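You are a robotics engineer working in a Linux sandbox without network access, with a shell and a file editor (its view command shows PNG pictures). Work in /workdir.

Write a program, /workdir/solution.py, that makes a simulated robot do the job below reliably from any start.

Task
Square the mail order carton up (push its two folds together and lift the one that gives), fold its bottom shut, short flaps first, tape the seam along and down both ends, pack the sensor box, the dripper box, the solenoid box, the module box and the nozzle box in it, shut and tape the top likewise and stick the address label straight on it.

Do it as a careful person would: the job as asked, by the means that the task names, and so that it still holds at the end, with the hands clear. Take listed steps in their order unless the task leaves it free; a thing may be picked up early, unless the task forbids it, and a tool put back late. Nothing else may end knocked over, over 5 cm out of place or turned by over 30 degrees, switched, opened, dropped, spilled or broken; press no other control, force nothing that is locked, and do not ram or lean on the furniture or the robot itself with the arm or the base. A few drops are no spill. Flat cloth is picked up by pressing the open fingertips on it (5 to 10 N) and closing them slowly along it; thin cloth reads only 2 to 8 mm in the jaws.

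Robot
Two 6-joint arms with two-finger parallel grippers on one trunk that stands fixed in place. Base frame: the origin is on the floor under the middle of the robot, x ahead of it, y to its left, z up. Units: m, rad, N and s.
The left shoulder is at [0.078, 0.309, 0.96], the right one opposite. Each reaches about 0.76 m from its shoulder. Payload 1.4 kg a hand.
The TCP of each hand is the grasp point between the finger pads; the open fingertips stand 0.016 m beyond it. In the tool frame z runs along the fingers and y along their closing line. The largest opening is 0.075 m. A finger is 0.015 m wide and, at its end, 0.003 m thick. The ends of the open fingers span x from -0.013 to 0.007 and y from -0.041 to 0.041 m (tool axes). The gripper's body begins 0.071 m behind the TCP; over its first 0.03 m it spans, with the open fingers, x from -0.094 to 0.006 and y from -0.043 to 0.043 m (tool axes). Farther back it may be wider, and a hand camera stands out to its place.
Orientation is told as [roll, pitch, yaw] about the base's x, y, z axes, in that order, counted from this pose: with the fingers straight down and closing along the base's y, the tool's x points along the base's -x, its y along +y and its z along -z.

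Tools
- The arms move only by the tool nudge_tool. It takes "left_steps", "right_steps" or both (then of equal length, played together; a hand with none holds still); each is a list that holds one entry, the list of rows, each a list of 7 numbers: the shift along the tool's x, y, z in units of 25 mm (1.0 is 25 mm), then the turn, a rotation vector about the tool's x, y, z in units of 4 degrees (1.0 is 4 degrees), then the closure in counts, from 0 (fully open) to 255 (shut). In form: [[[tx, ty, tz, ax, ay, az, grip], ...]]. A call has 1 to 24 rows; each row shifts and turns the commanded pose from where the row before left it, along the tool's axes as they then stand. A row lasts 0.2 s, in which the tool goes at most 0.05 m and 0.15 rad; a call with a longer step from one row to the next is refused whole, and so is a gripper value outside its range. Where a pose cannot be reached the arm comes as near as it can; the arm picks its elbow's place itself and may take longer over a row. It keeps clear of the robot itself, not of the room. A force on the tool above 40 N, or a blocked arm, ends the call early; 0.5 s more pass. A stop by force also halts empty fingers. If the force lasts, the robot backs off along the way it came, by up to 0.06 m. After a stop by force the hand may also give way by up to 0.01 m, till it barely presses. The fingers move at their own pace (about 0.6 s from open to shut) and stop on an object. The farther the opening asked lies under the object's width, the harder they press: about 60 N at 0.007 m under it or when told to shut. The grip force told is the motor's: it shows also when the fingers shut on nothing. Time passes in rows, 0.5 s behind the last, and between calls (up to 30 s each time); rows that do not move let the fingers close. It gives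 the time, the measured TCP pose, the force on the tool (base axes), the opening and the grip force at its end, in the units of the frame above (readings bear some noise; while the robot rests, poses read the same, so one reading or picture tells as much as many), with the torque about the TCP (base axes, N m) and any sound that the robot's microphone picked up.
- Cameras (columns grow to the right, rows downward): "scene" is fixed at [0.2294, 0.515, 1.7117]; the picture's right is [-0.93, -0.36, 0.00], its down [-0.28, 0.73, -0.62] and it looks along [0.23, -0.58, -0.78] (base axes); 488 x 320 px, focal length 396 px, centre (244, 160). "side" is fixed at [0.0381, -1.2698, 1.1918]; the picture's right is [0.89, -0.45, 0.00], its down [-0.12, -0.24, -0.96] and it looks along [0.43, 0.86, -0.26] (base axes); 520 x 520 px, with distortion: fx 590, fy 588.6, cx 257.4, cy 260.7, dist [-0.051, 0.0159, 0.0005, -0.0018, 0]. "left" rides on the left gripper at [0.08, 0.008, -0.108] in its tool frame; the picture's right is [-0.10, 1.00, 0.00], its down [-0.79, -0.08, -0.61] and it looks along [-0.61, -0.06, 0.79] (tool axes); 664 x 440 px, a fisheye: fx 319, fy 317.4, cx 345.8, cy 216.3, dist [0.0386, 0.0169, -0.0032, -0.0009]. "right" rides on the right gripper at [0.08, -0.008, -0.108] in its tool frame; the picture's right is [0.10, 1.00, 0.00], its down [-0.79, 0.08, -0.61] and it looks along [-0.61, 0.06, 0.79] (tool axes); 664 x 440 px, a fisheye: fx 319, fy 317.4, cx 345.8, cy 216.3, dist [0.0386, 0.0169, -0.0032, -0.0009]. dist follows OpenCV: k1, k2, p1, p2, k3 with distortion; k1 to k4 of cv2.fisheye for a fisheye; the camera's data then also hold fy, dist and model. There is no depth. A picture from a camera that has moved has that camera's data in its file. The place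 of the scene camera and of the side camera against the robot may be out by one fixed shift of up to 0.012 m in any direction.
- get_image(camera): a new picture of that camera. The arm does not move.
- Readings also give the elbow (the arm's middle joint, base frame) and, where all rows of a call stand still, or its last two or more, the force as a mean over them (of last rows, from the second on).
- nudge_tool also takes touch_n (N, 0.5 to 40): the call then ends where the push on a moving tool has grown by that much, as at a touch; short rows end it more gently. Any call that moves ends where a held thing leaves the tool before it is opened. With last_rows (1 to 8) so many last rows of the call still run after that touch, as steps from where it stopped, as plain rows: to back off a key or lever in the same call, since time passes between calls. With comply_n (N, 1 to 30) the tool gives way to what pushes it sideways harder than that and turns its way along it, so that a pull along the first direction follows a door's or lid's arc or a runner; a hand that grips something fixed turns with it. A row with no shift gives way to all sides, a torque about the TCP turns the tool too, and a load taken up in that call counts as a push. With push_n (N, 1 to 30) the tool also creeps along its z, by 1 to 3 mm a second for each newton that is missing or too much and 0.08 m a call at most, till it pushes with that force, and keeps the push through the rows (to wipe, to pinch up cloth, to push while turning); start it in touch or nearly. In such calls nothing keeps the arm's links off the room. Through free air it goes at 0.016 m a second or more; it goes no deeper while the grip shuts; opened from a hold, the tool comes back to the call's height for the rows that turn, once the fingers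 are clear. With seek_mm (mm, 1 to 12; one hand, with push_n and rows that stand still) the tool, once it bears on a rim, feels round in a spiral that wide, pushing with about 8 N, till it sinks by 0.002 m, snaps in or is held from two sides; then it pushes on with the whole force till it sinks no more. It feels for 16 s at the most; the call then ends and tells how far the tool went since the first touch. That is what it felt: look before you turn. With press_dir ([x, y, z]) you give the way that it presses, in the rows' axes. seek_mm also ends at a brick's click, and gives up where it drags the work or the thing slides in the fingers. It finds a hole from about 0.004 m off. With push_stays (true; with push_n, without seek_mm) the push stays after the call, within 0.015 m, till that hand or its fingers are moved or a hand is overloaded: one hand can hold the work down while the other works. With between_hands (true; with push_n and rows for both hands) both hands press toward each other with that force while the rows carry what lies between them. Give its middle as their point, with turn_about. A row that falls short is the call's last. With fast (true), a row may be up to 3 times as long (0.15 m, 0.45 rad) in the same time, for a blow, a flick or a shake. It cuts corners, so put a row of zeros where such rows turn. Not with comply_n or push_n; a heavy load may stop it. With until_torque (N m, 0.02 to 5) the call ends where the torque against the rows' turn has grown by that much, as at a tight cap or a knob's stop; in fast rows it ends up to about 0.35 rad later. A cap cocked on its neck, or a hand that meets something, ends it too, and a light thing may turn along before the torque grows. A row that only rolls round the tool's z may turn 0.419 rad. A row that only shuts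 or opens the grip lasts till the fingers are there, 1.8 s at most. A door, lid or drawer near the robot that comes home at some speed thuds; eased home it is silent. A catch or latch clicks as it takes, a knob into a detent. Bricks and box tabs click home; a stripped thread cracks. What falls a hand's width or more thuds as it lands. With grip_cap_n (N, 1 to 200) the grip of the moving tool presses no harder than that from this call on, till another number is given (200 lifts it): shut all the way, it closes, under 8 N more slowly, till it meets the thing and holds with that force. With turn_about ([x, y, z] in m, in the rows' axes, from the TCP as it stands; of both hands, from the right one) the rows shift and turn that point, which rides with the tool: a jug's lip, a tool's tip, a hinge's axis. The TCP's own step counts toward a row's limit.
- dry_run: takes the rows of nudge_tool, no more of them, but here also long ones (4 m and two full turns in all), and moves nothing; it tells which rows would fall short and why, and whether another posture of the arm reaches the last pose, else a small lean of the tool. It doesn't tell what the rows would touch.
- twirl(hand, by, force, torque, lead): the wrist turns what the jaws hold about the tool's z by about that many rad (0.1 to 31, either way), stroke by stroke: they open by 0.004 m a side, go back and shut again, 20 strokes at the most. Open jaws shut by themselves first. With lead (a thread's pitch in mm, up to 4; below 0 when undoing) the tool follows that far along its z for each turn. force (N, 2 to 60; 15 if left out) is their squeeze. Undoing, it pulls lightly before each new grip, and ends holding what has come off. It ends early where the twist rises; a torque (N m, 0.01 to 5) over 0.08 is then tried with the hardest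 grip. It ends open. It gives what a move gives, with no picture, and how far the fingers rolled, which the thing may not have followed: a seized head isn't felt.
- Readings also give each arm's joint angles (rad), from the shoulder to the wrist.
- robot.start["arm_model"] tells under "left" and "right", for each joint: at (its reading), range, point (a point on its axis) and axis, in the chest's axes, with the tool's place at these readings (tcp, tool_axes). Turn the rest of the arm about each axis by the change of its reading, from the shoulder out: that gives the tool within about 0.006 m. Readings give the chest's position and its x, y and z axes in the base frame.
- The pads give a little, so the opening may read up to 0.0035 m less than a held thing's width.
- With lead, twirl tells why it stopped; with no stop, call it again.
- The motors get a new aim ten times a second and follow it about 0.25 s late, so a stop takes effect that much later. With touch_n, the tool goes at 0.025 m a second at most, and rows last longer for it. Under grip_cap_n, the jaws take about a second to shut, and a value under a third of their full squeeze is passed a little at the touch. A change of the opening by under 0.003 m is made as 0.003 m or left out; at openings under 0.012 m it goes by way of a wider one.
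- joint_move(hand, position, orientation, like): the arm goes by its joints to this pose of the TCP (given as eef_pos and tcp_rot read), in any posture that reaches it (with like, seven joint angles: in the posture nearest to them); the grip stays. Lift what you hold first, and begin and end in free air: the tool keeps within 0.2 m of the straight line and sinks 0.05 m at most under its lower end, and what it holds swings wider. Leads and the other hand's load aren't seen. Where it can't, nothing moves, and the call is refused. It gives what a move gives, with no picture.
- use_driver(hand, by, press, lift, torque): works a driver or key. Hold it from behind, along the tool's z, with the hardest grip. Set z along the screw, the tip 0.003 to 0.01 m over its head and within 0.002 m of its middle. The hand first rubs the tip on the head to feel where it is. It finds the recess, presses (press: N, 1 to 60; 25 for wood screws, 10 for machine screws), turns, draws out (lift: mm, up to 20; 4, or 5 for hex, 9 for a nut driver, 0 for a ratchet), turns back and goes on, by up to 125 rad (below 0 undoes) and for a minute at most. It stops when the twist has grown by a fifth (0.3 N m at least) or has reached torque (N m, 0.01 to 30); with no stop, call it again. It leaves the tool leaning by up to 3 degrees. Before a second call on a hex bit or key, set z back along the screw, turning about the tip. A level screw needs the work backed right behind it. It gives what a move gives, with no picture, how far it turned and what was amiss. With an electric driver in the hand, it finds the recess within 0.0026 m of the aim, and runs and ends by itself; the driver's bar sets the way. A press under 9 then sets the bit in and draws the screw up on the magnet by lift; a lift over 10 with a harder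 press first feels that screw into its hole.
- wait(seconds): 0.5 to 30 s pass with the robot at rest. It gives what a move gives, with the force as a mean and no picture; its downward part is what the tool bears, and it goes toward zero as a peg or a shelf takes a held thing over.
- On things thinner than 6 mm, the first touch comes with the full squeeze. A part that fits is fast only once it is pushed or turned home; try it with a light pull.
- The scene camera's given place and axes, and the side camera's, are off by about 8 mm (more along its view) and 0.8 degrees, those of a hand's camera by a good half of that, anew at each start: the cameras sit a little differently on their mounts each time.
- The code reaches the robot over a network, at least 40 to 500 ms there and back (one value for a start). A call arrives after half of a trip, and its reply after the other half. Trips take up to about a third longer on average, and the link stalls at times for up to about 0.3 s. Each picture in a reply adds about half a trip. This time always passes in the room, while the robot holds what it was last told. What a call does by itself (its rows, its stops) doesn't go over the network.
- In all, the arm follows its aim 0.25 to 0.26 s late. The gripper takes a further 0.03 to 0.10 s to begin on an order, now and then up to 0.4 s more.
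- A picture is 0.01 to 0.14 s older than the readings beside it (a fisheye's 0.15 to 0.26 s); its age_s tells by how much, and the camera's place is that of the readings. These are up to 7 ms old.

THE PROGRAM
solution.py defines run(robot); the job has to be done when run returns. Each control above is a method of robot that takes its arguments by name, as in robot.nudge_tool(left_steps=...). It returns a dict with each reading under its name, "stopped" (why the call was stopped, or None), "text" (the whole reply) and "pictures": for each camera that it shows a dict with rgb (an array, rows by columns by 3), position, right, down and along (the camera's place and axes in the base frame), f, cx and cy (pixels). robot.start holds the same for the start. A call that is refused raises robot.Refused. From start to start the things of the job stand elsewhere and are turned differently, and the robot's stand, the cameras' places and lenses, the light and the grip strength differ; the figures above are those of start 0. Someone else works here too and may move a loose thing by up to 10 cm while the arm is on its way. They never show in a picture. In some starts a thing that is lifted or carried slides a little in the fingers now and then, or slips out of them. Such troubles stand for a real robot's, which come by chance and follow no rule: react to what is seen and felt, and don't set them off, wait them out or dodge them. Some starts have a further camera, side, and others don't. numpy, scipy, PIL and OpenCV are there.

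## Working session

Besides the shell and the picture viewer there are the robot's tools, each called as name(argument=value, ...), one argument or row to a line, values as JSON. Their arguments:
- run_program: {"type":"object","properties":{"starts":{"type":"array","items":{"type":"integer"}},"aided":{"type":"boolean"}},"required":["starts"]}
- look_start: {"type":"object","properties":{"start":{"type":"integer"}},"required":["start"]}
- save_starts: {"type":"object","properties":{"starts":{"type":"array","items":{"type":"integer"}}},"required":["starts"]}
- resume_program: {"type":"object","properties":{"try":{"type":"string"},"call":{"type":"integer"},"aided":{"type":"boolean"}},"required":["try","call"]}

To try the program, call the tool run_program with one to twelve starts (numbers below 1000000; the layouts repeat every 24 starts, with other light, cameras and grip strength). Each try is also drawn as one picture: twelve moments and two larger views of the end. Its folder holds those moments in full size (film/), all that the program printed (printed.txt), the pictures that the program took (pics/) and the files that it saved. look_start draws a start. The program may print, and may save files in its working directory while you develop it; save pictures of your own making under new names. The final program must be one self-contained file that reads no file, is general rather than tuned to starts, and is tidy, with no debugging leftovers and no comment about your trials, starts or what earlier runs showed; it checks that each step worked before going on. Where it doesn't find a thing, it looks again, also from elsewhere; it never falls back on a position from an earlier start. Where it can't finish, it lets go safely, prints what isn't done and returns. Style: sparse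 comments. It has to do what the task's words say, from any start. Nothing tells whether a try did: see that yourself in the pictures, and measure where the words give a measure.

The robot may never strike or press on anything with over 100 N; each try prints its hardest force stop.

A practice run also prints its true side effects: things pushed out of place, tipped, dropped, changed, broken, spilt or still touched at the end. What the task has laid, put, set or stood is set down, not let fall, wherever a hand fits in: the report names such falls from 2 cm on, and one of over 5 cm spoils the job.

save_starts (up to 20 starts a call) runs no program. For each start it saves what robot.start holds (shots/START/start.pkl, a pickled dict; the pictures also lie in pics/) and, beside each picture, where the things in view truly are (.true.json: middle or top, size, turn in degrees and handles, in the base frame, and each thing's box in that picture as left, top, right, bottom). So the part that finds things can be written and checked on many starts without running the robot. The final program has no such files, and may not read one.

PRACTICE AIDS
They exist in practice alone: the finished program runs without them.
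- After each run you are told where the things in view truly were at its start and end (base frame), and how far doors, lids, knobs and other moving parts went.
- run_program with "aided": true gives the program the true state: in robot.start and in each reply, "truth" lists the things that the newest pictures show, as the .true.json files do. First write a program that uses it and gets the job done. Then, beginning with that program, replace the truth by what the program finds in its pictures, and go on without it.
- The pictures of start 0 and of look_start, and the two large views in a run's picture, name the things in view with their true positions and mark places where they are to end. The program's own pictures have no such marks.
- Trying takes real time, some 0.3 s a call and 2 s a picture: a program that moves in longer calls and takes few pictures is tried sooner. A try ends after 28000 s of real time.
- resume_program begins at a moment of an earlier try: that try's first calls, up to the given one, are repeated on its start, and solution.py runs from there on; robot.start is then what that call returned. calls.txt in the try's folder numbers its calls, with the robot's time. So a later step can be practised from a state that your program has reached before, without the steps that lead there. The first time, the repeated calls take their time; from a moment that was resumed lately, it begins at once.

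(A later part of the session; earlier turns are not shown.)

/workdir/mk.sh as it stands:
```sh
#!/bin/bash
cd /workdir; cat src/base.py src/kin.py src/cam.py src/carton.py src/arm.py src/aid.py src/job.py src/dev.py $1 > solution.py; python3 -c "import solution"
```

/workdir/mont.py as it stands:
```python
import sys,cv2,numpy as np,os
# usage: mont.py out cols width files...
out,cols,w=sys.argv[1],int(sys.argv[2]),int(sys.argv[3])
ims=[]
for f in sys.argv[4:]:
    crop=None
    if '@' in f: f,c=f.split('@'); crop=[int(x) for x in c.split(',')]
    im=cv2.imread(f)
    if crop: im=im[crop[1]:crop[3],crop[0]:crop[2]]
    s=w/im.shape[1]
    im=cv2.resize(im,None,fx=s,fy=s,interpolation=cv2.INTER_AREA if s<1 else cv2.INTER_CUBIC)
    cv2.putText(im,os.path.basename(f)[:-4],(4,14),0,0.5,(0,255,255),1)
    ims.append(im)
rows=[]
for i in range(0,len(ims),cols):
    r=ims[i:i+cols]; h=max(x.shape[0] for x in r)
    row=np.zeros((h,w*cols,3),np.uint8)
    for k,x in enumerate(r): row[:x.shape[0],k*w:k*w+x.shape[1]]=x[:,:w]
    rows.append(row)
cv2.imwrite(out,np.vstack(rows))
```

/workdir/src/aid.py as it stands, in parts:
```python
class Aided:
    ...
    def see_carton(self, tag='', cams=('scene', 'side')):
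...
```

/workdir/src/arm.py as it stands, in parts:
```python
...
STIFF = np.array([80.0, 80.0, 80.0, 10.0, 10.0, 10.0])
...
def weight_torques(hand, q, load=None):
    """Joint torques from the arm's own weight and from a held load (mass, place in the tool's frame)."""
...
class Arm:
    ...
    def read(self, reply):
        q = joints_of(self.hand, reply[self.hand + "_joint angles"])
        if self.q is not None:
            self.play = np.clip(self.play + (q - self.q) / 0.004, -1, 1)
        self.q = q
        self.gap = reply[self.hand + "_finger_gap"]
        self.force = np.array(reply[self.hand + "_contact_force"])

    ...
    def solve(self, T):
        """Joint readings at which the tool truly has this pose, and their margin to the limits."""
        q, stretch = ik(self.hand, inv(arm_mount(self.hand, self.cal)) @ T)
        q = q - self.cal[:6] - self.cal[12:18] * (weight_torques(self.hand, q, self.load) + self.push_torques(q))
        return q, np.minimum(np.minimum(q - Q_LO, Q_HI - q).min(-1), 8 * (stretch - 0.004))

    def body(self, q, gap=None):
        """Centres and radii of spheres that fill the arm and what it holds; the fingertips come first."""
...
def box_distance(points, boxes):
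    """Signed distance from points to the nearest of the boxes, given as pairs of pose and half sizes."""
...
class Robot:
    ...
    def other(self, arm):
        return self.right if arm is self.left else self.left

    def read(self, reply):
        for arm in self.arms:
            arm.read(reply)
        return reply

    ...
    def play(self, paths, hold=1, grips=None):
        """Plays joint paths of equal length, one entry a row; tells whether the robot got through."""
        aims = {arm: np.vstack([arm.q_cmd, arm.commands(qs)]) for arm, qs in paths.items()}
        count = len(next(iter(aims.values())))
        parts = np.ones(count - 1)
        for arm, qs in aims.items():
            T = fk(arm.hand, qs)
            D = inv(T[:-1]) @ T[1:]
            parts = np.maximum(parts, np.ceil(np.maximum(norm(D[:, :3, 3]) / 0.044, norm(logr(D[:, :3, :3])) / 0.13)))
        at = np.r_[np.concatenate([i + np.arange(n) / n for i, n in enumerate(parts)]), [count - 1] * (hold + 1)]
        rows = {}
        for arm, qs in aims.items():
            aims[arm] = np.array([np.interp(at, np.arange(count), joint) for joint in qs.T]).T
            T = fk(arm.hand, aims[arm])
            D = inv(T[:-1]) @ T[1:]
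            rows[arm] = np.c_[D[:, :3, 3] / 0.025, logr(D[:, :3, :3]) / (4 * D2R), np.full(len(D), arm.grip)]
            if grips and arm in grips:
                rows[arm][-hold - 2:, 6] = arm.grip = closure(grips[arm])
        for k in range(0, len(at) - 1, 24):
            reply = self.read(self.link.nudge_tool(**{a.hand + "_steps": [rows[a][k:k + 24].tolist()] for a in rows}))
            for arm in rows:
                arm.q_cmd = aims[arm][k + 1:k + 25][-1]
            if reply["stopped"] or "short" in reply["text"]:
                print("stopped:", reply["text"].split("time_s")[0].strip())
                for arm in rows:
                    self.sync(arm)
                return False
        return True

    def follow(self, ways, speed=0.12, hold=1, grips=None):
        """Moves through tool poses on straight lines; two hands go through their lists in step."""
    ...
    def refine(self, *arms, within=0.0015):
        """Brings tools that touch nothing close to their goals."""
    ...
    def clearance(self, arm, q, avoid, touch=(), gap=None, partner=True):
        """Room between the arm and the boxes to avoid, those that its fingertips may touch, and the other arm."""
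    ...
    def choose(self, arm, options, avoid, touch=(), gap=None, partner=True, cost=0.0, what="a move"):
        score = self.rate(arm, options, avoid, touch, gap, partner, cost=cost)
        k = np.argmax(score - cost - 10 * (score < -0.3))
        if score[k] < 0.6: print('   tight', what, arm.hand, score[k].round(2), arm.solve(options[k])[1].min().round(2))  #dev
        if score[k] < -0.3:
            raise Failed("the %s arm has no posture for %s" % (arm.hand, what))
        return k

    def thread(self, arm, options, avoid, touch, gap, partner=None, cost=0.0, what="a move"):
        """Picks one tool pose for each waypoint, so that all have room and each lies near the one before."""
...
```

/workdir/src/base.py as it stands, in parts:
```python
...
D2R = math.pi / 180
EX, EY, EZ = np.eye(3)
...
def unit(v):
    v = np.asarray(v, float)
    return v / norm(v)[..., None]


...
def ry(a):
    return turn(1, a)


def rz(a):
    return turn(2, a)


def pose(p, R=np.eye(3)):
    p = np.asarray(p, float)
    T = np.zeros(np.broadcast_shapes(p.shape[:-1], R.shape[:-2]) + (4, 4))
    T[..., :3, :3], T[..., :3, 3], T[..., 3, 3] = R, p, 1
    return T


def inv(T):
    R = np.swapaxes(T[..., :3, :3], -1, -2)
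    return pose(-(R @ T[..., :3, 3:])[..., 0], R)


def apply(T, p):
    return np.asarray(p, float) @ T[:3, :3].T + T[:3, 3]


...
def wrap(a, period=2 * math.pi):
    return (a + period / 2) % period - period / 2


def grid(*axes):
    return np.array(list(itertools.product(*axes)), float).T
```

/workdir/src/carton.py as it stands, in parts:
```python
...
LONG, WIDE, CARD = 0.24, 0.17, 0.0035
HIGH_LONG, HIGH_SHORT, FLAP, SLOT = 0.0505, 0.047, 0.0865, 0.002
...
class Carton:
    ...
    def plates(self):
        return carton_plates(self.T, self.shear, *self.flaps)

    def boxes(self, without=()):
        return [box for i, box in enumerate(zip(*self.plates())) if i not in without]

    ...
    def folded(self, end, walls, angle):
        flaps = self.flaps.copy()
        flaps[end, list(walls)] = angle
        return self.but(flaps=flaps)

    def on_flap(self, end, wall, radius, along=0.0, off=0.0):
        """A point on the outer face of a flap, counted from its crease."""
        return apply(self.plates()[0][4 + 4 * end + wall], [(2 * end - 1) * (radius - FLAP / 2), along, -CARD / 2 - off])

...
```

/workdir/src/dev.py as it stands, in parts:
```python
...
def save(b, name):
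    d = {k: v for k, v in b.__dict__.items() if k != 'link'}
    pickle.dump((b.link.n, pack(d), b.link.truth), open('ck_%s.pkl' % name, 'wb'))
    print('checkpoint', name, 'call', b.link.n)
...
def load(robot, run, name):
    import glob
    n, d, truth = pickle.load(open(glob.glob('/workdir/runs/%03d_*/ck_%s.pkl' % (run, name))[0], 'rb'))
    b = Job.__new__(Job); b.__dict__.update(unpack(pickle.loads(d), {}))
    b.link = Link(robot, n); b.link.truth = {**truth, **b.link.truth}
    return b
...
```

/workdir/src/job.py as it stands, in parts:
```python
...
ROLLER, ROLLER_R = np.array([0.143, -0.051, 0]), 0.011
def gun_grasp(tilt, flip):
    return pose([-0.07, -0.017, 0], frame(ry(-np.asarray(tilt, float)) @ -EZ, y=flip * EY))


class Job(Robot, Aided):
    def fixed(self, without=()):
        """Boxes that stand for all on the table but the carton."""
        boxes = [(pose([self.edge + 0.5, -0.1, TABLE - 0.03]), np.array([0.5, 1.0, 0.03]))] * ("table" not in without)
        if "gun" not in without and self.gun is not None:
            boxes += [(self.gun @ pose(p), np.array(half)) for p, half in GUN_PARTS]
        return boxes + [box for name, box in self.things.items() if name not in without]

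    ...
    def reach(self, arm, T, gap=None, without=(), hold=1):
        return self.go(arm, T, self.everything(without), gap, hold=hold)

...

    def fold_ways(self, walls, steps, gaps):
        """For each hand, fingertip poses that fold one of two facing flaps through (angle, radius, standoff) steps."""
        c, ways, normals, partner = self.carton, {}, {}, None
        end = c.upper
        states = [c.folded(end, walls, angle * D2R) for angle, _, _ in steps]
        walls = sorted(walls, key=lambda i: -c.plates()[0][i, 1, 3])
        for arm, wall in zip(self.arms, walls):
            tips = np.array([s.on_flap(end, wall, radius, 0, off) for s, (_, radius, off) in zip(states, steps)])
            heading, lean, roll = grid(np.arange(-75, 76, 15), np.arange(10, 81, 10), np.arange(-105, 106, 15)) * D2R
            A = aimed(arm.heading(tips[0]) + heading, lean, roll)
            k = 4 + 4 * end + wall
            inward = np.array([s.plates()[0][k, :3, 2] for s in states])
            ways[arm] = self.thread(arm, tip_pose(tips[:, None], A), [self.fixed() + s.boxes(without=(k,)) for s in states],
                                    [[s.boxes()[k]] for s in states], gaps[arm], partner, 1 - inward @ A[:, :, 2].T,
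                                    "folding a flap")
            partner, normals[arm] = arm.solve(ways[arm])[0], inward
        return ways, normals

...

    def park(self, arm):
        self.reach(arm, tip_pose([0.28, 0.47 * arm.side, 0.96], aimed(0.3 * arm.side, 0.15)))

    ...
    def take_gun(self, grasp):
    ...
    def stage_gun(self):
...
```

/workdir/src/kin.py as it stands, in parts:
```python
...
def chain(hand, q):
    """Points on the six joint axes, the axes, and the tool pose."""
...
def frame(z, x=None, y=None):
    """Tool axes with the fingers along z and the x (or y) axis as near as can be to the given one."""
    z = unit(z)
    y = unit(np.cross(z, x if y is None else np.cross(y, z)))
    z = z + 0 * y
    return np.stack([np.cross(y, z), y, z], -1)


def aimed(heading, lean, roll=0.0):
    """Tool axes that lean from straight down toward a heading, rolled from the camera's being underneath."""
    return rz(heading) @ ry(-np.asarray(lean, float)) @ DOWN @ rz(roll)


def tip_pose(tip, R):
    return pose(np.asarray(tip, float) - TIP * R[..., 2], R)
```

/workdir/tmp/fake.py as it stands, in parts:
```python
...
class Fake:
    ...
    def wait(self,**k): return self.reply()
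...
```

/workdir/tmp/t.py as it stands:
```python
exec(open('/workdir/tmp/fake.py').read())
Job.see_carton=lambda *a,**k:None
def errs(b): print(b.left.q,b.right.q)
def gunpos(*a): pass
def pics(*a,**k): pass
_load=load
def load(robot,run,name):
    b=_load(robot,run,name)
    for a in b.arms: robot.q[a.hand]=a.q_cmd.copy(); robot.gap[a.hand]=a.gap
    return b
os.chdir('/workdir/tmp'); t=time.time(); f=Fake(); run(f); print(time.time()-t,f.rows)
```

resume_program(
  try="029_start0",
  call=56,
  aided=true,
)

```text
start 0: the program ran to its end; ended at 203 s after 49 calls; force stops 0; side effects: order gun is still touched; picture: runs/030_start0/film.png
truly, at the start (base frame, m): mail order carton middle [0.53, -0.195, 0.742], turned -90.0 degrees; sensor box middle [0.725, -0.097, 0.76], turned -152.0 degrees; mail order carton inside top [0.485, -0.195, 0.828], turned -90.0 degrees; dripper box middle [0.408, 0.034, 0.757], turned 169.0 degrees; solenoid box middle [0.668, 0.163, 0.76], turned 23.0 degrees; module box middle [0.424, 0.176, 0.756], turned -95.0 degrees; nozzle box middle [0.62, -0.018, 0.755], turned 13.0 degrees; address label middle [0.705, 0.045, 0.815], turned -90.0 degrees; mail order carton front bottom flap middle [0.436, -0.195, 0.742], turned to 0.0 degrees (shut 90.0, open 0.0); mail order carton left bottom flap middle [0.44, -0.16, 0.749], turned to 0.0 degrees (shut 90.0, open 0.0); mail order carton back bottom flap middle [0.436, -0.365, 0.752], turned to 0.0 degrees (shut 90.0, open 0.0); mail order carton left wall middle [0.53, -0.16, 0.749], turned to 2.0 degrees (shut 90.0, open 0.0); mail order carton right bottom flap middle [0.44, -0.4, 0.745], turned to -0.0 degrees (shut 90.0, open 0.0); mail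 order carton back wall middle [0.53, -0.365, 0.752], turned to 178.0 degrees (shut 90.0, open 0.0); mail order carton right wall middle [0.53, -0.4, 0.745], turned to 2.0 degrees (shut 90.0, open 0.0); mail order carton left top flap middle [0.62, -0.16, 0.749], turned to 0.0 degrees (shut 90.0, open 0.0)
truly, at the end (base frame, m): mail order carton middle [0.327, -0.234, 0.876], turned -58.0 degrees; sensor box middle [0.725, -0.097, 0.76], turned -152.0 degrees; mail order carton inside top [0.401, -0.188, 0.921], turned -58.0 degrees; dripper box middle [0.408, 0.034, 0.757], turned 169.0 degrees; solenoid box middle [0.668, 0.163, 0.76], turned 23.0 degrees; module box middle [0.424, 0.176, 0.756], turned -95.0 degrees; nozzle box middle [0.62, -0.012, 0.755], turned 7.0 degrees; address label middle [0.705, 0.045, 0.815], turned -90.0 degrees; red tape gun middle [0.503, -0.578, 0.804], turned 30.0 degrees; mail order carton right top flap middle [0.467, -0.294, 0.787], turned to 0.0 degrees (shut 90.0, open 0.0); mail order carton right wall middle [0.467, -0.294, 0.876], turned to 87.7 degrees (shut 90.0, open 0.0); mail order carton right bottom flap middle [0.446, -0.256, 0.921], turned to 92.6 degrees (shut 90.0, open 0.0); mail order carton front top flap middle [0.329, -0.233, 0.783], turned to 1.9 degrees (shut 90.0, open 0.0); mail order carton front bottom flap middle [0.349, -0.22, 0.962], turned to 36.2 degrees (shut 90.0, open 0.0)
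truly, parts that move: mail order carton front bottom flap turns from 90 (shut) to 0 (open) degrees: 0 at the start, -1.5 to 45.5 on the way, 36.2 at the end; mail order carton left bottom flap turns from 90 (shut) to 0 (open) degrees: 0 at the start, 0 to 162.6 on the way, 99.3 at the end; mail order carton back bottom flap turns from 90 (shut) to 0 (open) degrees: 0 at the start, -1.5 to 12.8 on the way, 1.4 at the end; mail order carton left wall turns from 90 (shut) to 0 (open) degrees: 2 at the start, 2 to 87.8 on the way, 87.7 at the end; mail order carton right bottom flap turns from 90 (shut) to 0 (open) degrees: -0 at the start, -0 to 151.9 on the way, 92.6 at the end; mail order carton back wall turns from 90 (shut) to 0 (open) degrees: 178 at the start, 92.2 to 178 on the way, 92.3 at the end; mail order carton right wall turns from 90 (shut) to 0 (open) degrees: 2 at the start, 2 to 87.8 on the way, 87.7 at the end; mail order carton left top flap turns from 90 (shut) to 0 (open) degrees: 0 at the start, 0 to 1.2 on the way, 1.2 at the end
  step 0 lag 0 force 5.0
[64 131s] fold1 mid [ 0.473 -0.147  0.877] X [-0.01 -0.   -1.  ] Y [-0.48  0.88  0.  ] shear 88 flaps [ 6 93  4 99] [1 0 0 1]
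  step 18.0 lag 4 force 5.5
  step 36.0 lag 6 force 6.4
[68 136s] fold3 mid [ 0.463 -0.152  0.876] X [ 0.  0. -1.] Y [-0.48  0.87  0.  ] shear 88 flaps [46 93 13 99] [6 0 0 1]
  step 54.0 lag -28 force 2.3
  step 72.0 lag -13 force 1.0
[72 141s] fold5 mid [ 0.403 -0.19   0.876] X [ 0.  0. -1.] Y [-0.53  0.85 -0.  ] shear 88 flaps [36 93  2 99] [ 6  0 -1  1]
  step 90.0 lag -8 force 1.0
[77 154s] folded mid [ 0.403 -0.19   0.876] X [ 0.  0. -1.] Y [-0.53  0.85 -0.  ] shear 88 flaps [36 93  1 99] [ 6  0 -1  1]
checkpoint long call 79
stage 0.5 -0.58 29.999999999999996 45.0 [0.602 0.532 0.496 0.403 0.471 0.431 0.244 0.248 0.247]
[105 202s] gun mid [ 0.403 -0.191  0.876] X [ 0. -0. -1.] Y [-0.53  0.85 -0.  ] shear 88 flaps [36 93  1 99] [ 2  0 -1  1]
checkpoint gun call 105
```

```bash
cd /workdir/runs/030_start0 && python3 ../../mont.py ../../tmp/m.png 3 400 fold1_side.png@60,100,340,340 fold3_side.png@60,100,340,340 fold5_side.png@60,100,340,340 fold1_scene.png@130,40,370,240 fold3_scene.png@130,40,370,240 fold5_scene.png@130,40,370,240
```

```text
(no output)
```

View /workdir/tmp/m.png

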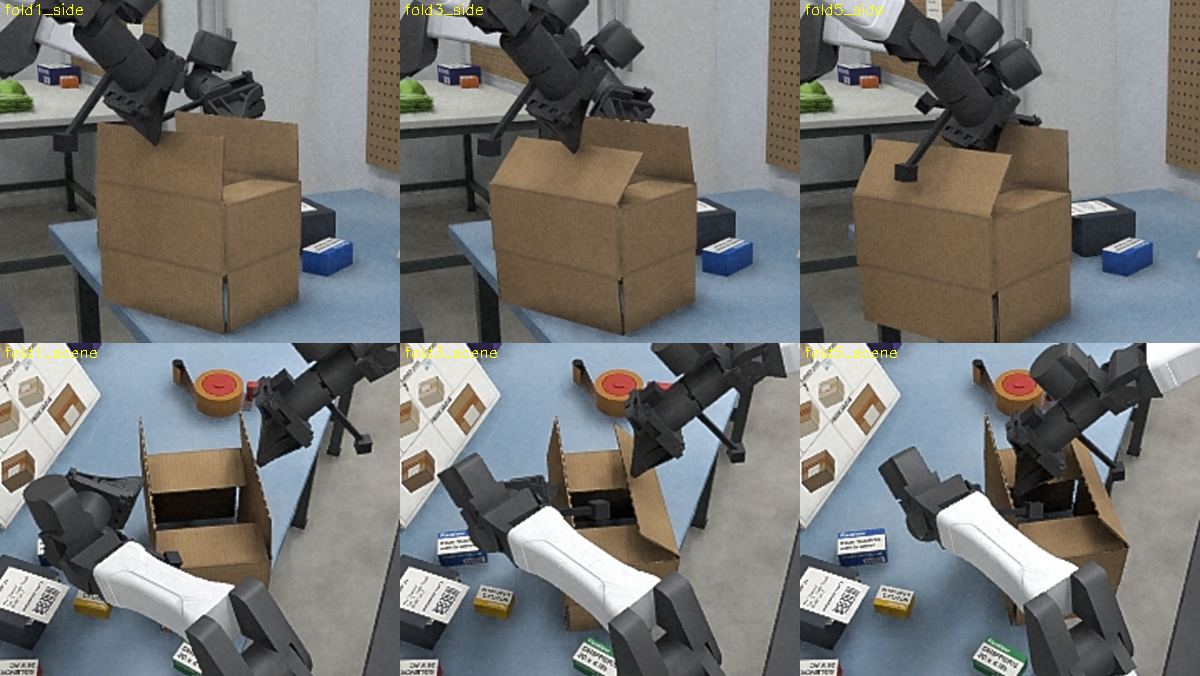

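```bash
cd /workdir && cat >> src/dev.py <<'E'
def felt(a):
    pts, axes, T = chain(a.hand, a.q)
    J = np.cross(axes, apply(T, a.point) - pts)
    tau = STIFF * (a.q_cmd - a.leads[a.way, np.arange(6)] - a.q) - (weight_torques(a.hand, a.q, a.load) - weight_torques(a.hand, a.q)) * -1
    w = np.array([1, .5, .6, 3, 4, 4.])
    return np.linalg.lstsq(J * w[:, None], tau * w, rcond=None)[0]
E
cat > exp15.py <<'E'
def run(robot):
    b=load(robot,29,'short'); L,R=b.arms
    steps=[(0,0.06,0.025),(0,0.06,0)]+[(a,0.06,0) for a in (8,16,24,32,44,56,70,85)]
    ways,normals=b.fold_ways((0,2),steps,{L:0,R:0})
    for a in b.arms: b.reach(a,ways[a][0],0)
    b.refine(L,R,within=0.003)
    for k in range(1,len(steps)):
        for a in b.arms: a.push=normals[a][k]*min(2+steps[k][0]/8,8)
        b.follow({a:ways[a][k] for a in b.arms},0.06)
        c=b.see_carton('s%d'%k)
        for a,w in ((L,6),(R,4)):
            P=c.plates()[0][w]; p=apply(inv(P),a.tip); F=felt(a)@P[:3,:3]
            cen,rad=a.body(a.q); d=box_distance(cen,[c.boxes()[w]])-rad
            print('    %s r %.0f off %.0f  Fn %.1f Fr %.1f  torque %.2f near %d %.0f'%(a.hand[0],(FLAP/2-p[0])*1e3,(-p[2]-CARD/2)*1e3,F[2],-F[0],F[2]*(FLAP/2-p[0]),d.argmin(),d.min()*1e3))
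E
./mk.sh exp15.py
```

```text
(no output)
```

resume_program(
  try="029_start0",
  call=56,
  aided=true,
)

```text
start 0: the program ran to its end; ended at 144 s after 31 calls; force stops 0; side effects: order carton is still touched; order carton back is still touched; order carton back bottom is still touched; picture: runs/031_start0/film.png
truly, at the start (base frame, m): mail order carton middle [0.53, -0.195, 0.742], turned -90.0 degrees; sensor box middle [0.725, -0.097, 0.76], turned -152.0 degrees; mail order carton inside top [0.485, -0.195, 0.828], turned -90.0 degrees; dripper box middle [0.408, 0.034, 0.757], turned 169.0 degrees; solenoid box middle [0.668, 0.163, 0.76], turned 23.0 degrees; module box middle [0.424, 0.176, 0.756], turned -95.0 degrees; nozzle box middle [0.62, -0.018, 0.755], turned 13.0 degrees; address label middle [0.705, 0.045, 0.815], turned -90.0 degrees; mail order carton front bottom flap middle [0.436, -0.195, 0.742], turned to 0.0 degrees (shut 90.0, open 0.0); mail order carton left bottom flap middle [0.44, -0.16, 0.749], turned to 0.0 degrees (shut 90.0, open 0.0); mail order carton back bottom flap middle [0.436, -0.365, 0.752], turned to 0.0 degrees (shut 90.0, open 0.0); mail order carton left wall middle [0.53, -0.16, 0.749], turned to 2.0 degrees (shut 90.0, open 0.0); mail order carton right bottom flap middle [0.44, -0.4, 0.745], turned to -0.0 degrees (shut 90.0, open 0.0); mail order carton back wall middle [0.53, -0.365, 0.752], turned to 178.0 degrees (shut 90.0, open 0.0); mail order carton right wall middle [0.53, -0.4, 0.745], turned to 2.0 degrees (shut 90.0, open 0.0); mail order carton left top flap middle [0.62, -0.16, 0.749], turned to 0.0 degrees (shut 90.0, open 0.0)
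truly, at the end (base frame, m): mail order carton middle [0.438, -0.162, 0.875], turned -61.0 degrees; sensor box middle [0.725, -0.097, 0.76], turned -152.0 degrees; mail order carton inside top [0.515, -0.12, 0.919], turned -61.0 degrees; dripper box middle [0.408, 0.034, 0.757], turned 169.0 degrees; solenoid box middle [0.668, 0.163, 0.76], turned 23.0 degrees; module box middle [0.424, 0.176, 0.756], turned -95.0 degrees; nozzle box middle [0.62, -0.012, 0.755], turned 7.0 degrees; address label middle [0.705, 0.045, 0.815], turned -90.0 degrees; mail order carton back bottom flap middle [0.556, -0.104, 0.924], turned to 90.1 degrees (shut 90.0, open 0.0); mail order carton front bottom flap middle [0.441, -0.161, 0.969], turned to 1.5 degrees (shut 90.0, open 0.0); mail order carton left bottom flap middle [0.476, -0.054, 0.914], turned to 99.3 degrees (shut 90.0, open 0.0); mail order carton right bottom flap middle [0.556, -0.19, 0.919], turned to 92.6 degrees (shut 90.0, open 0.0); mail order carton back wall middle [0.593, -0.083, 0.873], turned to 92.3 degrees (shut 90.0, open 0.0); mail order carton left wall middle [0.457, -0.016, 0.874], turned to 87.7 degrees (shut 90.0, open 0.0); mail order carton right wall middle [0.575, -0.229, 0.874], turned to 87.7 degrees (shut 90.0, open 0.0); mail order carton front top flap middle [0.431, -0.167, 0.782], turned to -10.3 degrees (shut 90.0, open 0.0)
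truly, parts that move: mail order carton front bottom flap turns from 90 (shut) to 0 (open) degrees: 0 at the start, -1.5 to 12.3 on the way, 1.5 at the end; mail order carton left bottom flap turns from 90 (shut) to 0 (open) degrees: 0 at the start, 0 to 99.5 on the way, 99.3 at the end; mail order carton back bottom flap turns from 90 (shut) to 0 (open) degrees: 0 at the start, -1.5 to 90.3 on the way, 90.1 at the end; mail order carton left wall turns from 90 (shut) to 0 (open) degrees: 2 at the start, 2 to 88 on the way, 87.7 at the end; mail order carton right bottom flap turns from 90 (shut) to 0 (open) degrees: -0 at the start, -0 to 92.7 on the way, 92.6 at the end; mail order carton back wall turns from 90 (shut) to 0 (open) degrees: 178 at the start, 92 to 178 on the way, 92.3 at the end; mail order carton right wall turns from 90 (shut) to 0 (open) degrees: 2 at the start, 2 to 88 on the way, 87.7 at the end; mail order carton left top flap turns from 90 (shut) to 0 (open) degrees: 0 at the start, 0 to 0 on the way, 0 at the end
   tight folding a flap left 0.58
[63 132s] s1 mid [ 0.475 -0.146  0.876] X [-0. -0. -1.] Y [-0.48  0.88  0.  ] shear 88 flaps [ 4 93  2 99] [0 0 1 1]
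    l r 52 off 3  Fn 1.9 Fr 0.2  torque 0.10 near 1 -2
    r r 57 off 5  Fn 0.8 Fr 0.7  torque 0.04 near 1 1
[66 133s] s2 mid [ 0.476 -0.145  0.876] X [-0.  0. -1.] Y [-0.47  0.88  0.  ] shear 88 flaps [ 8 93  6 99] [0 0 1 1]
    l r 51 off 2  Fn 3.4 Fr 0.5  torque 0.17 near 1 -4
    r r 52 off 4  Fn 1.6 Fr 1.1  torque 0.08 near 1 1
[69 134s] s3 mid [ 0.478 -0.143  0.876] X [ 0.  0. -1.] Y [-0.47  0.88 -0.  ] shear 88 flaps [11 93 10 99] [0 0 1 1]
    l r 51 off 1  Fn 5.2 Fr 0.3  torque 0.26 near 1 -4
    r r 45 off 3  Fn 3.0 Fr 1.1  torque 0.13 near 1 -0
[72 135s] s4 mid [ 0.48  -0.141  0.876] X [ 0.  0. -1.] Y [-0.48  0.87  0.  ] shear 88 flaps [12 93 16 99] [0 0 1 1]
    l r 52 off -1  Fn 6.7 Fr -0.3  torque 0.35 near 1 -6
    r r 31 off 3  Fn 3.9 Fr 1.5  torque 0.12 near 1 -0
[75 137s] s5 mid [ 0.483 -0.138  0.876] X [-0. -0. -1.] Y [-0.49  0.87  0.  ] shear 88 flaps [10 93 19 99] [-1  0  1  1]
    l r 51 off -2  Fn 8.8 Fr -1.2  torque 0.45 near 1 -5
    r r 15 off 3  Fn 4.4 Fr 1.6  torque 0.07 near 1 -0
[78 139s] s6 mid [ 0.481 -0.14   0.876] X [-0. -0. -1.] Y [-0.49  0.87 -0.  ] shear 88 flaps [ 3 93 22 99] [0 0 1 1]
    l r 51 off -2  Fn 10.5 Fr -2.4  torque 0.53 near 1 -4
    r r -0 off 4  Fn 6.8 Fr -0.3  torque -0.00 near 1 -1
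[81 140s] s7 mid [ 0.488 -0.136  0.876] X [-0. -0. -1.] Y [-0.49  0.87  0.  ] shear 88 flaps [ 4 93 49 99] [-4  0  1  1]
    l r 51 off 2  Fn 10.9 Fr 1.0  torque 0.55 near 1 -2
    r r -6 off 4  Fn 9.6 Fr -5.2  torque -0.05 near 1 -1
[84 142s] s8 mid [ 0.508 -0.127  0.875] X [-0.01 -0.   -1.  ] Y [-0.48  0.88  0.  ] shear 88 flaps [ 2 93 90 99] [-6  0  1  1]
    l r 76 off 8  Fn 6.3 Fr 4.7  torque 0.48 near 1 3
    r r -5 off 6  Fn 5.5 Fr -6.3  torque -0.03 near 1 2
[87 144s] s9 mid [ 0.516 -0.123  0.874] X [-0.01 -0.01 -1.  ] Y [-0.49  0.87 -0.  ] shear 88 flaps [ 2 93 90 99] [-10   0   1   1]
    l r 92 off 6  Fn 8.6 Fr 2.1  torque 0.79 near 26 -2
    r r -5 off 3  Fn 5.8 Fr -10.0  torque -0.03 near 1 2
```

```bash
cd /workdir
python3 - <<'E'
s=open('/workdir/src/job.py').read()
i=s.index('    def fold_ways('); j=s.index('    def park(')
s=s[:i]+'''    def tip_way(self, arm, tips, normals, states, touched, partner, what):
        """Poses of the shut fingertips that push along the normals at these points, as the carton goes through states."""
        heading, lean, roll = grid(np.arange(-75, 76, 15), np.arange(10, 81, 10), np.arange(-105, 106, 15)) * D2R
        A = aimed(arm.heading(tips[0]) + heading, lean, roll)
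        return self.thread(arm, tip_pose(np.array(tips)[:, None], A), [self.fixed() + s.boxes(without=touched) for s in states],
                           [[s.boxes()[k] for k in touched] for s in states], 0, partner, 1 - normals @ A[:, :, 2].T, what)

    def flap_way(self, arm, wall, states, offs, partner=None):
        end = self.carton.upper
        k = 4 + 4 * end + wall
        normals = np.array([s.plates()[0][k, :3, 2] for s in states])
        tips = [s.on_flap(end, wall, 0.07, 0, off) for s, off in zip(states, offs)]
        return self.tip_way(arm, tips, normals, states, (k,), partner, "folding a flap"), normals

    def by_side(self, walls):
        return dict(zip(self.arms, sorted(walls, key=lambda i: -self.carton.plates()[0][i, 1, 3])))

    def break_crease(self, arm, wall, force):
        """Folds one flap flat while the other hand backs the opposite wall."""
        c, brace, end = self.carton, self.other(arm), self.carton.upper
        first = c.flaps[end, wall]
        angles = np.r_[first, np.linspace(first, 88 * D2R, max(2, round((88 - first / D2R) / 15) + 1))]
        offs = np.r_[0.025, 0 * angles[1:]]
        states = [c.folded(end, (wall,), a) for a in angles]
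        way, normals = self.flap_way(arm, wall, states, offs)
        facing = (wall + 2) % 4
        W = c.plates()[0][facing]
        inward = W[:3, 2]
        tips = [apply(W, [(2 * end - 1) * 0.035, 0, -CARD / 2 - off]) for off in offs]
        backing = self.tip_way(brace, tips, np.tile(inward, (len(tips), 1)), states, (facing, 4 + 4 * end + facing),
                               arm.solve(way)[0], "backing the carton")
        self.reach_both({arm: way[0], brace: backing[0]}, 0)
        self.refine(*self.arms, within=0.003)
        k, shift = 1, np.zeros(3)
        for _ in range(len(way) + 6):
            arm.push = unit(normals[k] + normals[k - 1]) * force * (0.4 if k == 1 else 1)
            brace.push = -inward * min(arm.push @ inward + 2 * abs(arm.push[2]) * 0.15, 0)
            self.follow({arm: pose(shift) @ way[k], brace: backing[k]}, 0.06)
            shift = np.clip((brace.tip - tips[1]) @ inward, -0.03, 0.015) * inward
            lag = (apply(way[k], arm.point) + shift - arm.tip) @ normals[k]
            if k > 1:
                force = np.clip(force + 200 * (lag - 0.003), 3, 13)
            print('  step %.0f shift %.0f lag %.0f force %.1f' % (angles[k] / D2R, shift @ inward * 1e3, lag * 1e3, force))  #dev
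            k += lag < 0.012
            if k == len(way):
                break
        arm.push = brace.push = None
        back = [j for j in range(k - 1, 0, -1) if angles[j] > 25 * D2R or j == k - 1]
        self.follow({arm: pose(shift) @ np.array([*way[back], pose(-0.02 * normals[back[-1]]) @ way[back[-1]]]),
                     brace: pose(shift - 0.03 * inward) @ brace.goal}, 0.12)
        self.see_carton('broken%d' % wall)

    def press_flaps(self, walls, last, force, dwell):
        """Presses two facing flaps in together and holds them while their creases set."""
        c, end = self.carton, self.carton.upper
        first = c.flaps[end, list(walls)].min()
        angles = np.r_[first, np.linspace(first, last, max(2, round((last - first) / (18 * D2R)) + 1))]
        states = [c.folded(end, walls, a) for a in angles]
        ways, normals, partner = {}, {}, None
        for arm, wall in self.by_side(walls).items():
            ways[arm], normals[arm] = self.flap_way(arm, wall, states, np.r_[0.025, 0 * angles[1:]], partner)
            partner = arm.solve(ways[arm])[0]
        self.reach_both({arm: way[0] for arm, way in ways.items()}, 0)
        self.refine(*self.arms, within=0.003)
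        for k in range(1, len(angles)):
            for arm in self.arms:
                arm.push = normals[arm][k] * force * min(k / 3, 1)
            self.follow({arm: ways[arm][k] for arm in self.arms}, 0.07, hold=0)
        self.link.wait(seconds=dwell)
        self.see_carton('held')  #dev
        for arm in self.arms:
            arm.push = None
        back = [k for k in range(len(angles) - 1, 0, -1) if angles[k] > 0.45 * last]
        self.follow({arm: [*ways[arm][back], pose(0.03 * EZ) @ ways[arm][back[-1]]] for arm in self.arms}, 0.1)
        self.see_carton('pressed')

    def reach_both(self, goals, gap=None):
        """Brings both hands to their poses, first the one whose place isn't taken by the other."""
        order = sorted(goals, key=lambda arm: -self.clearance(arm, arm.solve(goals[arm])[0], ()))
        if self.clearance(order[0], order[0].solve(goals[order[0]])[0], ()) < 0.02:
            self.park(order[1])
        for arm in order:
            self.reach(arm, goals[arm], gap)

'''+s[j:]
open('/workdir/src/job.py','w').write(s)
E
cat > exp15.py <<'E'
def run(robot):
    b=load(robot,29,'short'); L,R=b.arms
    for arm,wall in b.by_side((0,2)).items(): b.break_crease(arm,wall,6.5)
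    b.press_flaps((0,2),92*D2R,7,8)
    b.park(L)
    save(b,'long')
    b.stage_gun(); b.take_gun(gun_grasp(0.1,-1))
    b.see_carton('gun'); save(b,'gun')
E
./mk.sh exp15.py; python3 tmp/t.py | grep -v step
```

```text
checkpoint long call 95
stage 0.5 -0.58 29.999999999999996 45.0 [0.602 0.532 0.496 0.403 0.471 0.431 0.244 0.248 0.247]
checkpoint gun call 116
3.1206817626953125 415
```

resume_program(
  try="029_start0",
  call=56,
  aided=true,
)

```text
start 0: the program ran to its end; ended at 263 s after 76 calls; force stops 1, the hardest at 67 N; side effects: order gun is still touched; picture: runs/032_start0/film.png
truly, at the start (base frame, m): mail order carton middle [0.53, -0.195, 0.742], turned -90.0 degrees; sensor box middle [0.725, -0.097, 0.76], turned -152.0 degrees; mail order carton inside top [0.485, -0.195, 0.828], turned -90.0 degrees; dripper box middle [0.408, 0.034, 0.757], turned 169.0 degrees; solenoid box middle [0.668, 0.163, 0.76], turned 23.0 degrees; module box middle [0.424, 0.176, 0.756], turned -95.0 degrees; nozzle box middle [0.62, -0.018, 0.755], turned 13.0 degrees; address label middle [0.705, 0.045, 0.815], turned -90.0 degrees; mail order carton front bottom flap middle [0.436, -0.195, 0.742], turned to 0.0 degrees (shut 90.0, open 0.0); mail order carton left bottom flap middle [0.44, -0.16, 0.749], turned to 0.0 degrees (shut 90.0, open 0.0); mail order carton back bottom flap middle [0.436, -0.365, 0.752], turned to 0.0 degrees (shut 90.0, open 0.0); mail order carton left wall middle [0.53, -0.16, 0.749], turned to 2.0 degrees (shut 90.0, open 0.0); mail order carton right bottom flap middle [0.44, -0.4, 0.745], turned to -0.0 degrees (shut 90.0, open 0.0); mail order carton back wall middle [0.53, -0.365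, 0.752], turned to 178.0 degrees (shut 90.0, open 0.0); mail order carton right wall middle [0.53, -0.4, 0.745], turned to 2.0 degrees (shut 90.0, open 0.0); mail order carton left top flap middle [0.62, -0.16, 0.749], turned to 0.0 degrees (shut 90.0, open 0.0)
truly, at the end (base frame, m): mail order carton middle [0.427, -0.181, 0.876], turned -57.0 degrees; sensor box middle [0.725, -0.097, 0.76], turned -152.0 degrees; mail order carton inside top [0.5, -0.134, 0.921], turned -57.0 degrees; dripper box middle [0.408, 0.034, 0.757], turned 169.0 degrees; solenoid box middle [0.668, 0.163, 0.76], turned 23.0 degrees; module box middle [0.424, 0.176, 0.756], turned -95.0 degrees; nozzle box middle [0.62, -0.012, 0.755], turned 7.0 degrees; address label middle [0.705, 0.045, 0.815], turned -90.0 degrees; red tape gun middle [0.496, -0.577, 0.803], turned 30.0 degrees; mail order carton right top flap middle [0.568, -0.239, 0.787], turned to 0.4 degrees (shut 90.0, open 0.0); mail order carton right wall middle [0.568, -0.239, 0.876], turned to 87.7 degrees (shut 90.0, open 0.0); mail order carton front top flap middle [0.427, -0.182, 0.783], turned to -1.2 degrees (shut 90.0, open 0.0)
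truly, parts that move: mail order carton front bottom flap turns from 90 (shut) to 0 (open) degrees: 0 at the start, -1.5 to 90.5 on the way, 53.3 at the end; mail order carton left bottom flap turns from 90 (shut) to 0 (open) degrees: 0 at the start, 0 to 99.5 on the way, 99.2 at the end; mail order carton back bottom flap turns from 90 (shut) to 0 (open) degrees: 0 at the start, -1.5 to 90.3 on the way, 53.2 at the end; mail order carton left wall turns from 90 (shut) to 0 (open) degrees: 2 at the start, 2 to 92.1 on the way, 87.7 at the end; mail order carton right bottom flap turns from 90 (shut) to 0 (open) degrees: -0 at the start, -0 to 92.7 on the way, 92.4 at the end; mail order carton back wall turns from 90 (shut) to 0 (open) degrees: 178 at the start, 87.9 to 178 on the way, 92.3 at the end; mail order carton right wall turns from 90 (shut) to 0 (open) degrees: 2 at the start, 2 to 92.1 on the way, 87.7 at the end; mail order carton left top flap turns from 90 (shut) to 0 (open) degrees: 0 at the start, 0 to 1.2 on the way, 0.9 at the end
stopped: 
  step -2 shift -1 lag -0 force 6.5
  step 13 shift 3 lag -1 force 5.7
  step 28 shift 2 lag 7 force 6.4
  step 43 shift 4 lag 1 force 5.9
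  step 58 shift 2 lag -5 force 4.4
  step 73 shift 2 lag 6 force 5.0
  step 88 shift 0 lag 1 force 4.6
[73 154s] broken2 mid [ 0.478 -0.148  0.876] X [-0. -0. -1.] Y [-0.49  0.87  0.  ] shear 88 flaps [-1 93 46 99] [2 0 0 1]
  step -1 shift 7 lag -10 force 6.5
  step 14 shift 10 lag -14 force 3.1
  step 28 shift 0 lag 5 force 3.6
  step 43 shift -20 lag 20 force 6.9
  step 43 shift -29 lag 14 force 9.1
  step 43 shift -30 lag 7 force 10.0
  step 58 shift -30 lag 15 force 12.5
  step 58 shift -30 lag 12 force 13.0
stopped: 
  step 73 shift -22 lag -15 force 9.4
  step 88 shift -17 lag -0 force 8.8
   reach left -0.09 [-0.374  1.449 -1.354 -1.1    1.285  0.415]
[94 188s] broken0 mid [ 0.502 -0.138  0.876] X [-0.  0. -1.] Y [-0.55  0.84  0.  ] shear 88 flaps [51 92 45 99] [2 0 2 1]
[105 214s] held mid [ 0.501 -0.138  0.876] X [-0. -0. -1.] Y [-0.55  0.84  0.  ] shear 88 flaps [90 92 90 99] [2 0 4 1]
[108 217s] pressed mid [ 0.502 -0.137  0.876] X [ 0. -0. -1.] Y [-0.55  0.84 -0.  ] shear 88 flaps [53 92 53 99] [-1  0  4  1]
checkpoint long call 110
stage 0.5 -0.58 29.999999999999996 45.0 [0.602 0.532 0.496 0.403 0.471 0.431 0.244 0.248 0.247]
[132 262s] gun mid [ 0.502 -0.137  0.876] X [ 0. -0. -1.] Y [-0.54  0.84 -0.  ] shear 88 flaps [53 92 53 99] [-1  0  4  1]
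checkpoint gun call 132
```

```bash
cd /workdir
sed -i 's|print("stopped:", reply\["text"\].split("time_s")\[0\].strip())|print("stopped:", reply["stopped"], [l[:200] for l in reply["text"].split("\\n") if "short" in l])|' src/arm.py; grep -n "stopped:" src/arm.py; sed -n 56,95p runs/032_start0/calls.txt | tr '\n' ';'; ls runs/032_start0/film
```

```text
208:                print("stopped:", reply["stopped"], [l[:200] for l in reply["text"].split("\n") if "short" in l])
56 119.1 s nudge_tool;57 125.3 s nudge_tool;58 127.0 s nudge_tool;59 127.8 s joint_move;60 131.8 s nudge_tool;61 132.9 s nudge_tool;62 133.8 s nudge_tool;63 134.8 s nudge_tool;64 138.3 s nudge_tool;65 140.3 s nudge_tool;66 141.5 s nudge_tool;67 144.1 s nudge_tool;68 146.1 s nudge_tool;69 148.3 s nudge_tool;70 149.5 s nudge_tool;71 154.2 s nudge_tool;72 154.2 s get_image;73 154.4 s get_image;74 158.8 s nudge_tool;75 164.3 s nudge_tool;76 166.1 s nudge_tool;77 167.1 s nudge_tool;78 168.1 s nudge_tool;79 169.1 s nudge_tool;80 171.3 s nudge_tool;81 172.3 s nudge_tool;82 173.8 s nudge_tool;83 175.2 s nudge_tool;84 176.3 s nudge_tool;85 177.4 s nudge_tool;86 179.2 s nudge_tool;87 180.2 s nudge_tool;88 181.6 s nudge_tool;89 182.5 s joint_move;90 183.3 s joint_move;91 184.9 s nudge_tool;92 187.5 s nudge_tool;93 187.6 s get_image;94 187.7 s get_image;95 193.7 s nudge_tool;00_118s.png
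01_133s.png
02_140s.png
03_154s.png
04_174s.png
05_183s.png
06_200s.png
07_214s.png
08_217s.png
09_243s.png
10_257s.png
11_263s.png
```

View /workdir/runs/032_start0/film.png

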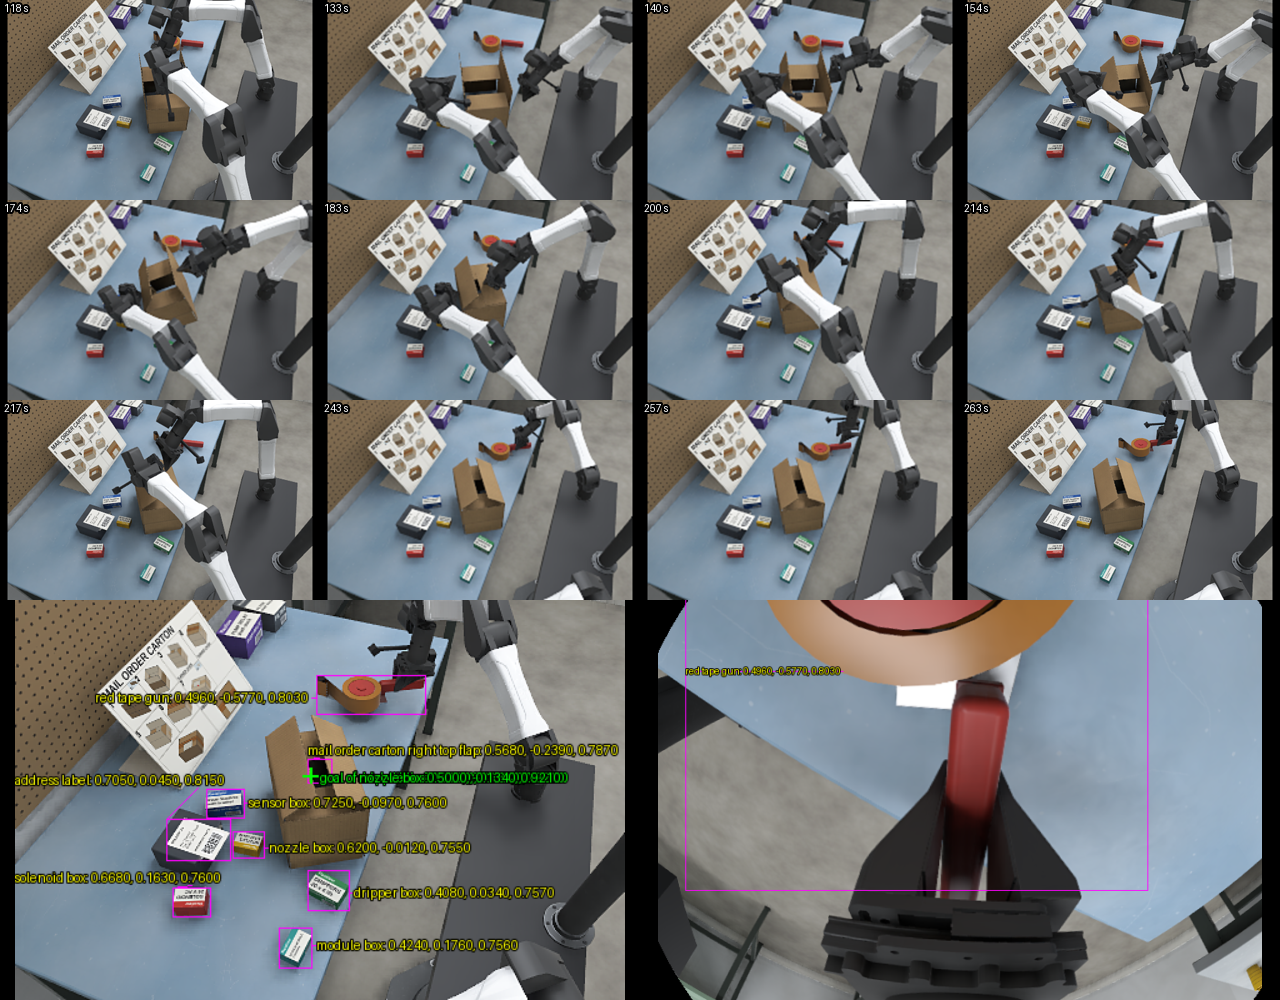

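```bash
cd /workdir && cat >> src/job.py <<'E'

    def seam_frame(self):
        """Frame on the middle of the shut flaps: x along the seam toward the left, z up."""
        M = self.carton.middle
        yaw = wrap(math.atan2(M[1, 1], M[0, 1]) - 2.1, math.pi) + 2.1
        return pose([*M[:2, 3], M[2, 3] + HIGH_LONG + CARD / 2], rz(yaw))

    def rolling(self, S, along, up, tilt):
        """The tool's pose with the gun's roller at this place in the seam's frame."""
        c, s = math.cos(tilt * D2R), math.sin(tilt * D2R)
        A = np.array([[s, -c, 0], [0, 0, 1], [-c, -s, 0]])
        return S @ pose(np.array([along, 0, up]) - A @ ROLLER, A) @ self.grasp

    def hold_seam(self, S, along, partner):
        L, c = self.left, self.carton
        lean, twist, flip = grid(np.arange(-30, 61, 10) * D2R, np.arange(-20, 21, 10) * D2R, (1, -1))
        A = rz(twist) @ frame(ry(lean) @ -EZ, y=flip[:, None] * EY)
        options = S @ tip_pose([[along, 0, 0.075], [along, 0, 0.03], [along, 0, 0]], A[:, None])
        shut = c.folded(c.upper, (0, 2), math.pi / 2)
        k = self.choose(L, options, self.fixed(), shut.boxes(), 0.075, partner, np.abs(twist) + 0.5 * np.abs(lean - 0.3), "holding the flaps")
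        print('hold', lean[k] / D2R, twist[k] / D2R, flip[k], L.solve(options[k])[1])  #dev
        self.reach(L, options[k, 0], 0.075)
        self.refine(L, within=0.003)
        L.push = -8 * EZ
        self.follow({L: options[k, 1]}, 0.05, hold=0)
        L.push = -18 * EZ
        self.follow({L: options[k, 2]}, 0.04, hold=2)
        self.carton = shut
E
cat >> src/dev.py <<'E'
def gunshot(b,tag,S,cams=('side','scene')):
    R=b.right; p=apply(inv(S),apply(R.T,R.point)); tr=''
    for cam in cams:
        r=b.link.get_image(camera=cam); cv2.imwrite('%s_%s.png'%(tag,cam),r['pictures'][cam]['rgb'][...,::-1])
        for t in r['truth']:
            if 'tape' in t['name'] and 'gun' not in t['name']: tr=str(t)[:300]
    G=inv(S)@R.T@inv(b.grasp)
    print(' [%d]'%b.link.n,tag,'roller',(p*1e3).round(0),'tilt %.0f'%(math.atan2(G[0,0],-G[2,0])/D2R),'F',(felt(R)@S[:3,:3]).round(1),'gap',R.gap,tr)
E
cat > exp15.py <<'E'
def run(robot):
    b=load(robot,32,'gun'); L,R=b.arms
    S=b.seam_frame(); s=S[:3,0]; E=LONG/2+CARD; r=ROLLER_R
    R.point=apply(inv(b.grasp),ROLLER)
    b.hold_seam(S,0.07,R.solve(b.rolling(S,-0.06,r,-20))[0]); b.see_carton('hold'); S=b.seam_frame()
    b.reach(R,b.rolling(S,-E-r-0.035,-0.05,-10)); b.refine(R,within=0.003); gunshot(b,'a0',S); save(b,'pre')
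    R.push=3*s
    b.follow({R:b.rolling(S,-E-r,-0.05,-10)},0.04,hold=3); gunshot(b,'a1',S)
    b.follow({R:b.rolling(S,-E-r,-0.005,-10)},0.04,hold=1); gunshot(b,'a2',S)
    R.push=2*s-3*EZ
    b.follow({R:b.rolling(S,-E-r*0.7,r*0.7,-15)},0.04,hold=0)
    R.push=-5*EZ
    b.follow({R:[b.rolling(S,-E,r,-20),b.rolling(S,-0.06,r,-20)]},0.04,hold=1); gunshot(b,'a3',S)
    b.see_carton('a3'); save(b,'mid')
    R.push=None
    b.follow({R:b.rolling(S,-0.06,r+0.05,-20)},0.04,hold=1); gunshot(b,'a4',S)
E
./mk.sh exp15.py; sed -i 's/^def pics.*/def pics(*a,**k): pass\ndef gunshot(b,tag,*a,**k): print(tag,b.right.q)/' tmp/t.py; python3 tmp/t.py | grep -v step
```

```text
hold 40.0 0.0 -1.0 [0.247 0.436 0.548]
a0 [-0.135  0.2    0.257 -1.991 -0.666 -0.238]
checkpoint pre call 142
a1 [-0.045  0.073  0.362 -2.009 -0.659 -0.148]
a2 [-0.046  0.051  0.159 -1.784 -0.659 -0.178]
a3 [ 0.253 -0.138  0.412 -1.745 -0.263 -0.335]
checkpoint mid call 146
a4 [ 0.252 -0.1    0.119 -1.637 -0.272 -0.391]
0.1379992961883545 123
```

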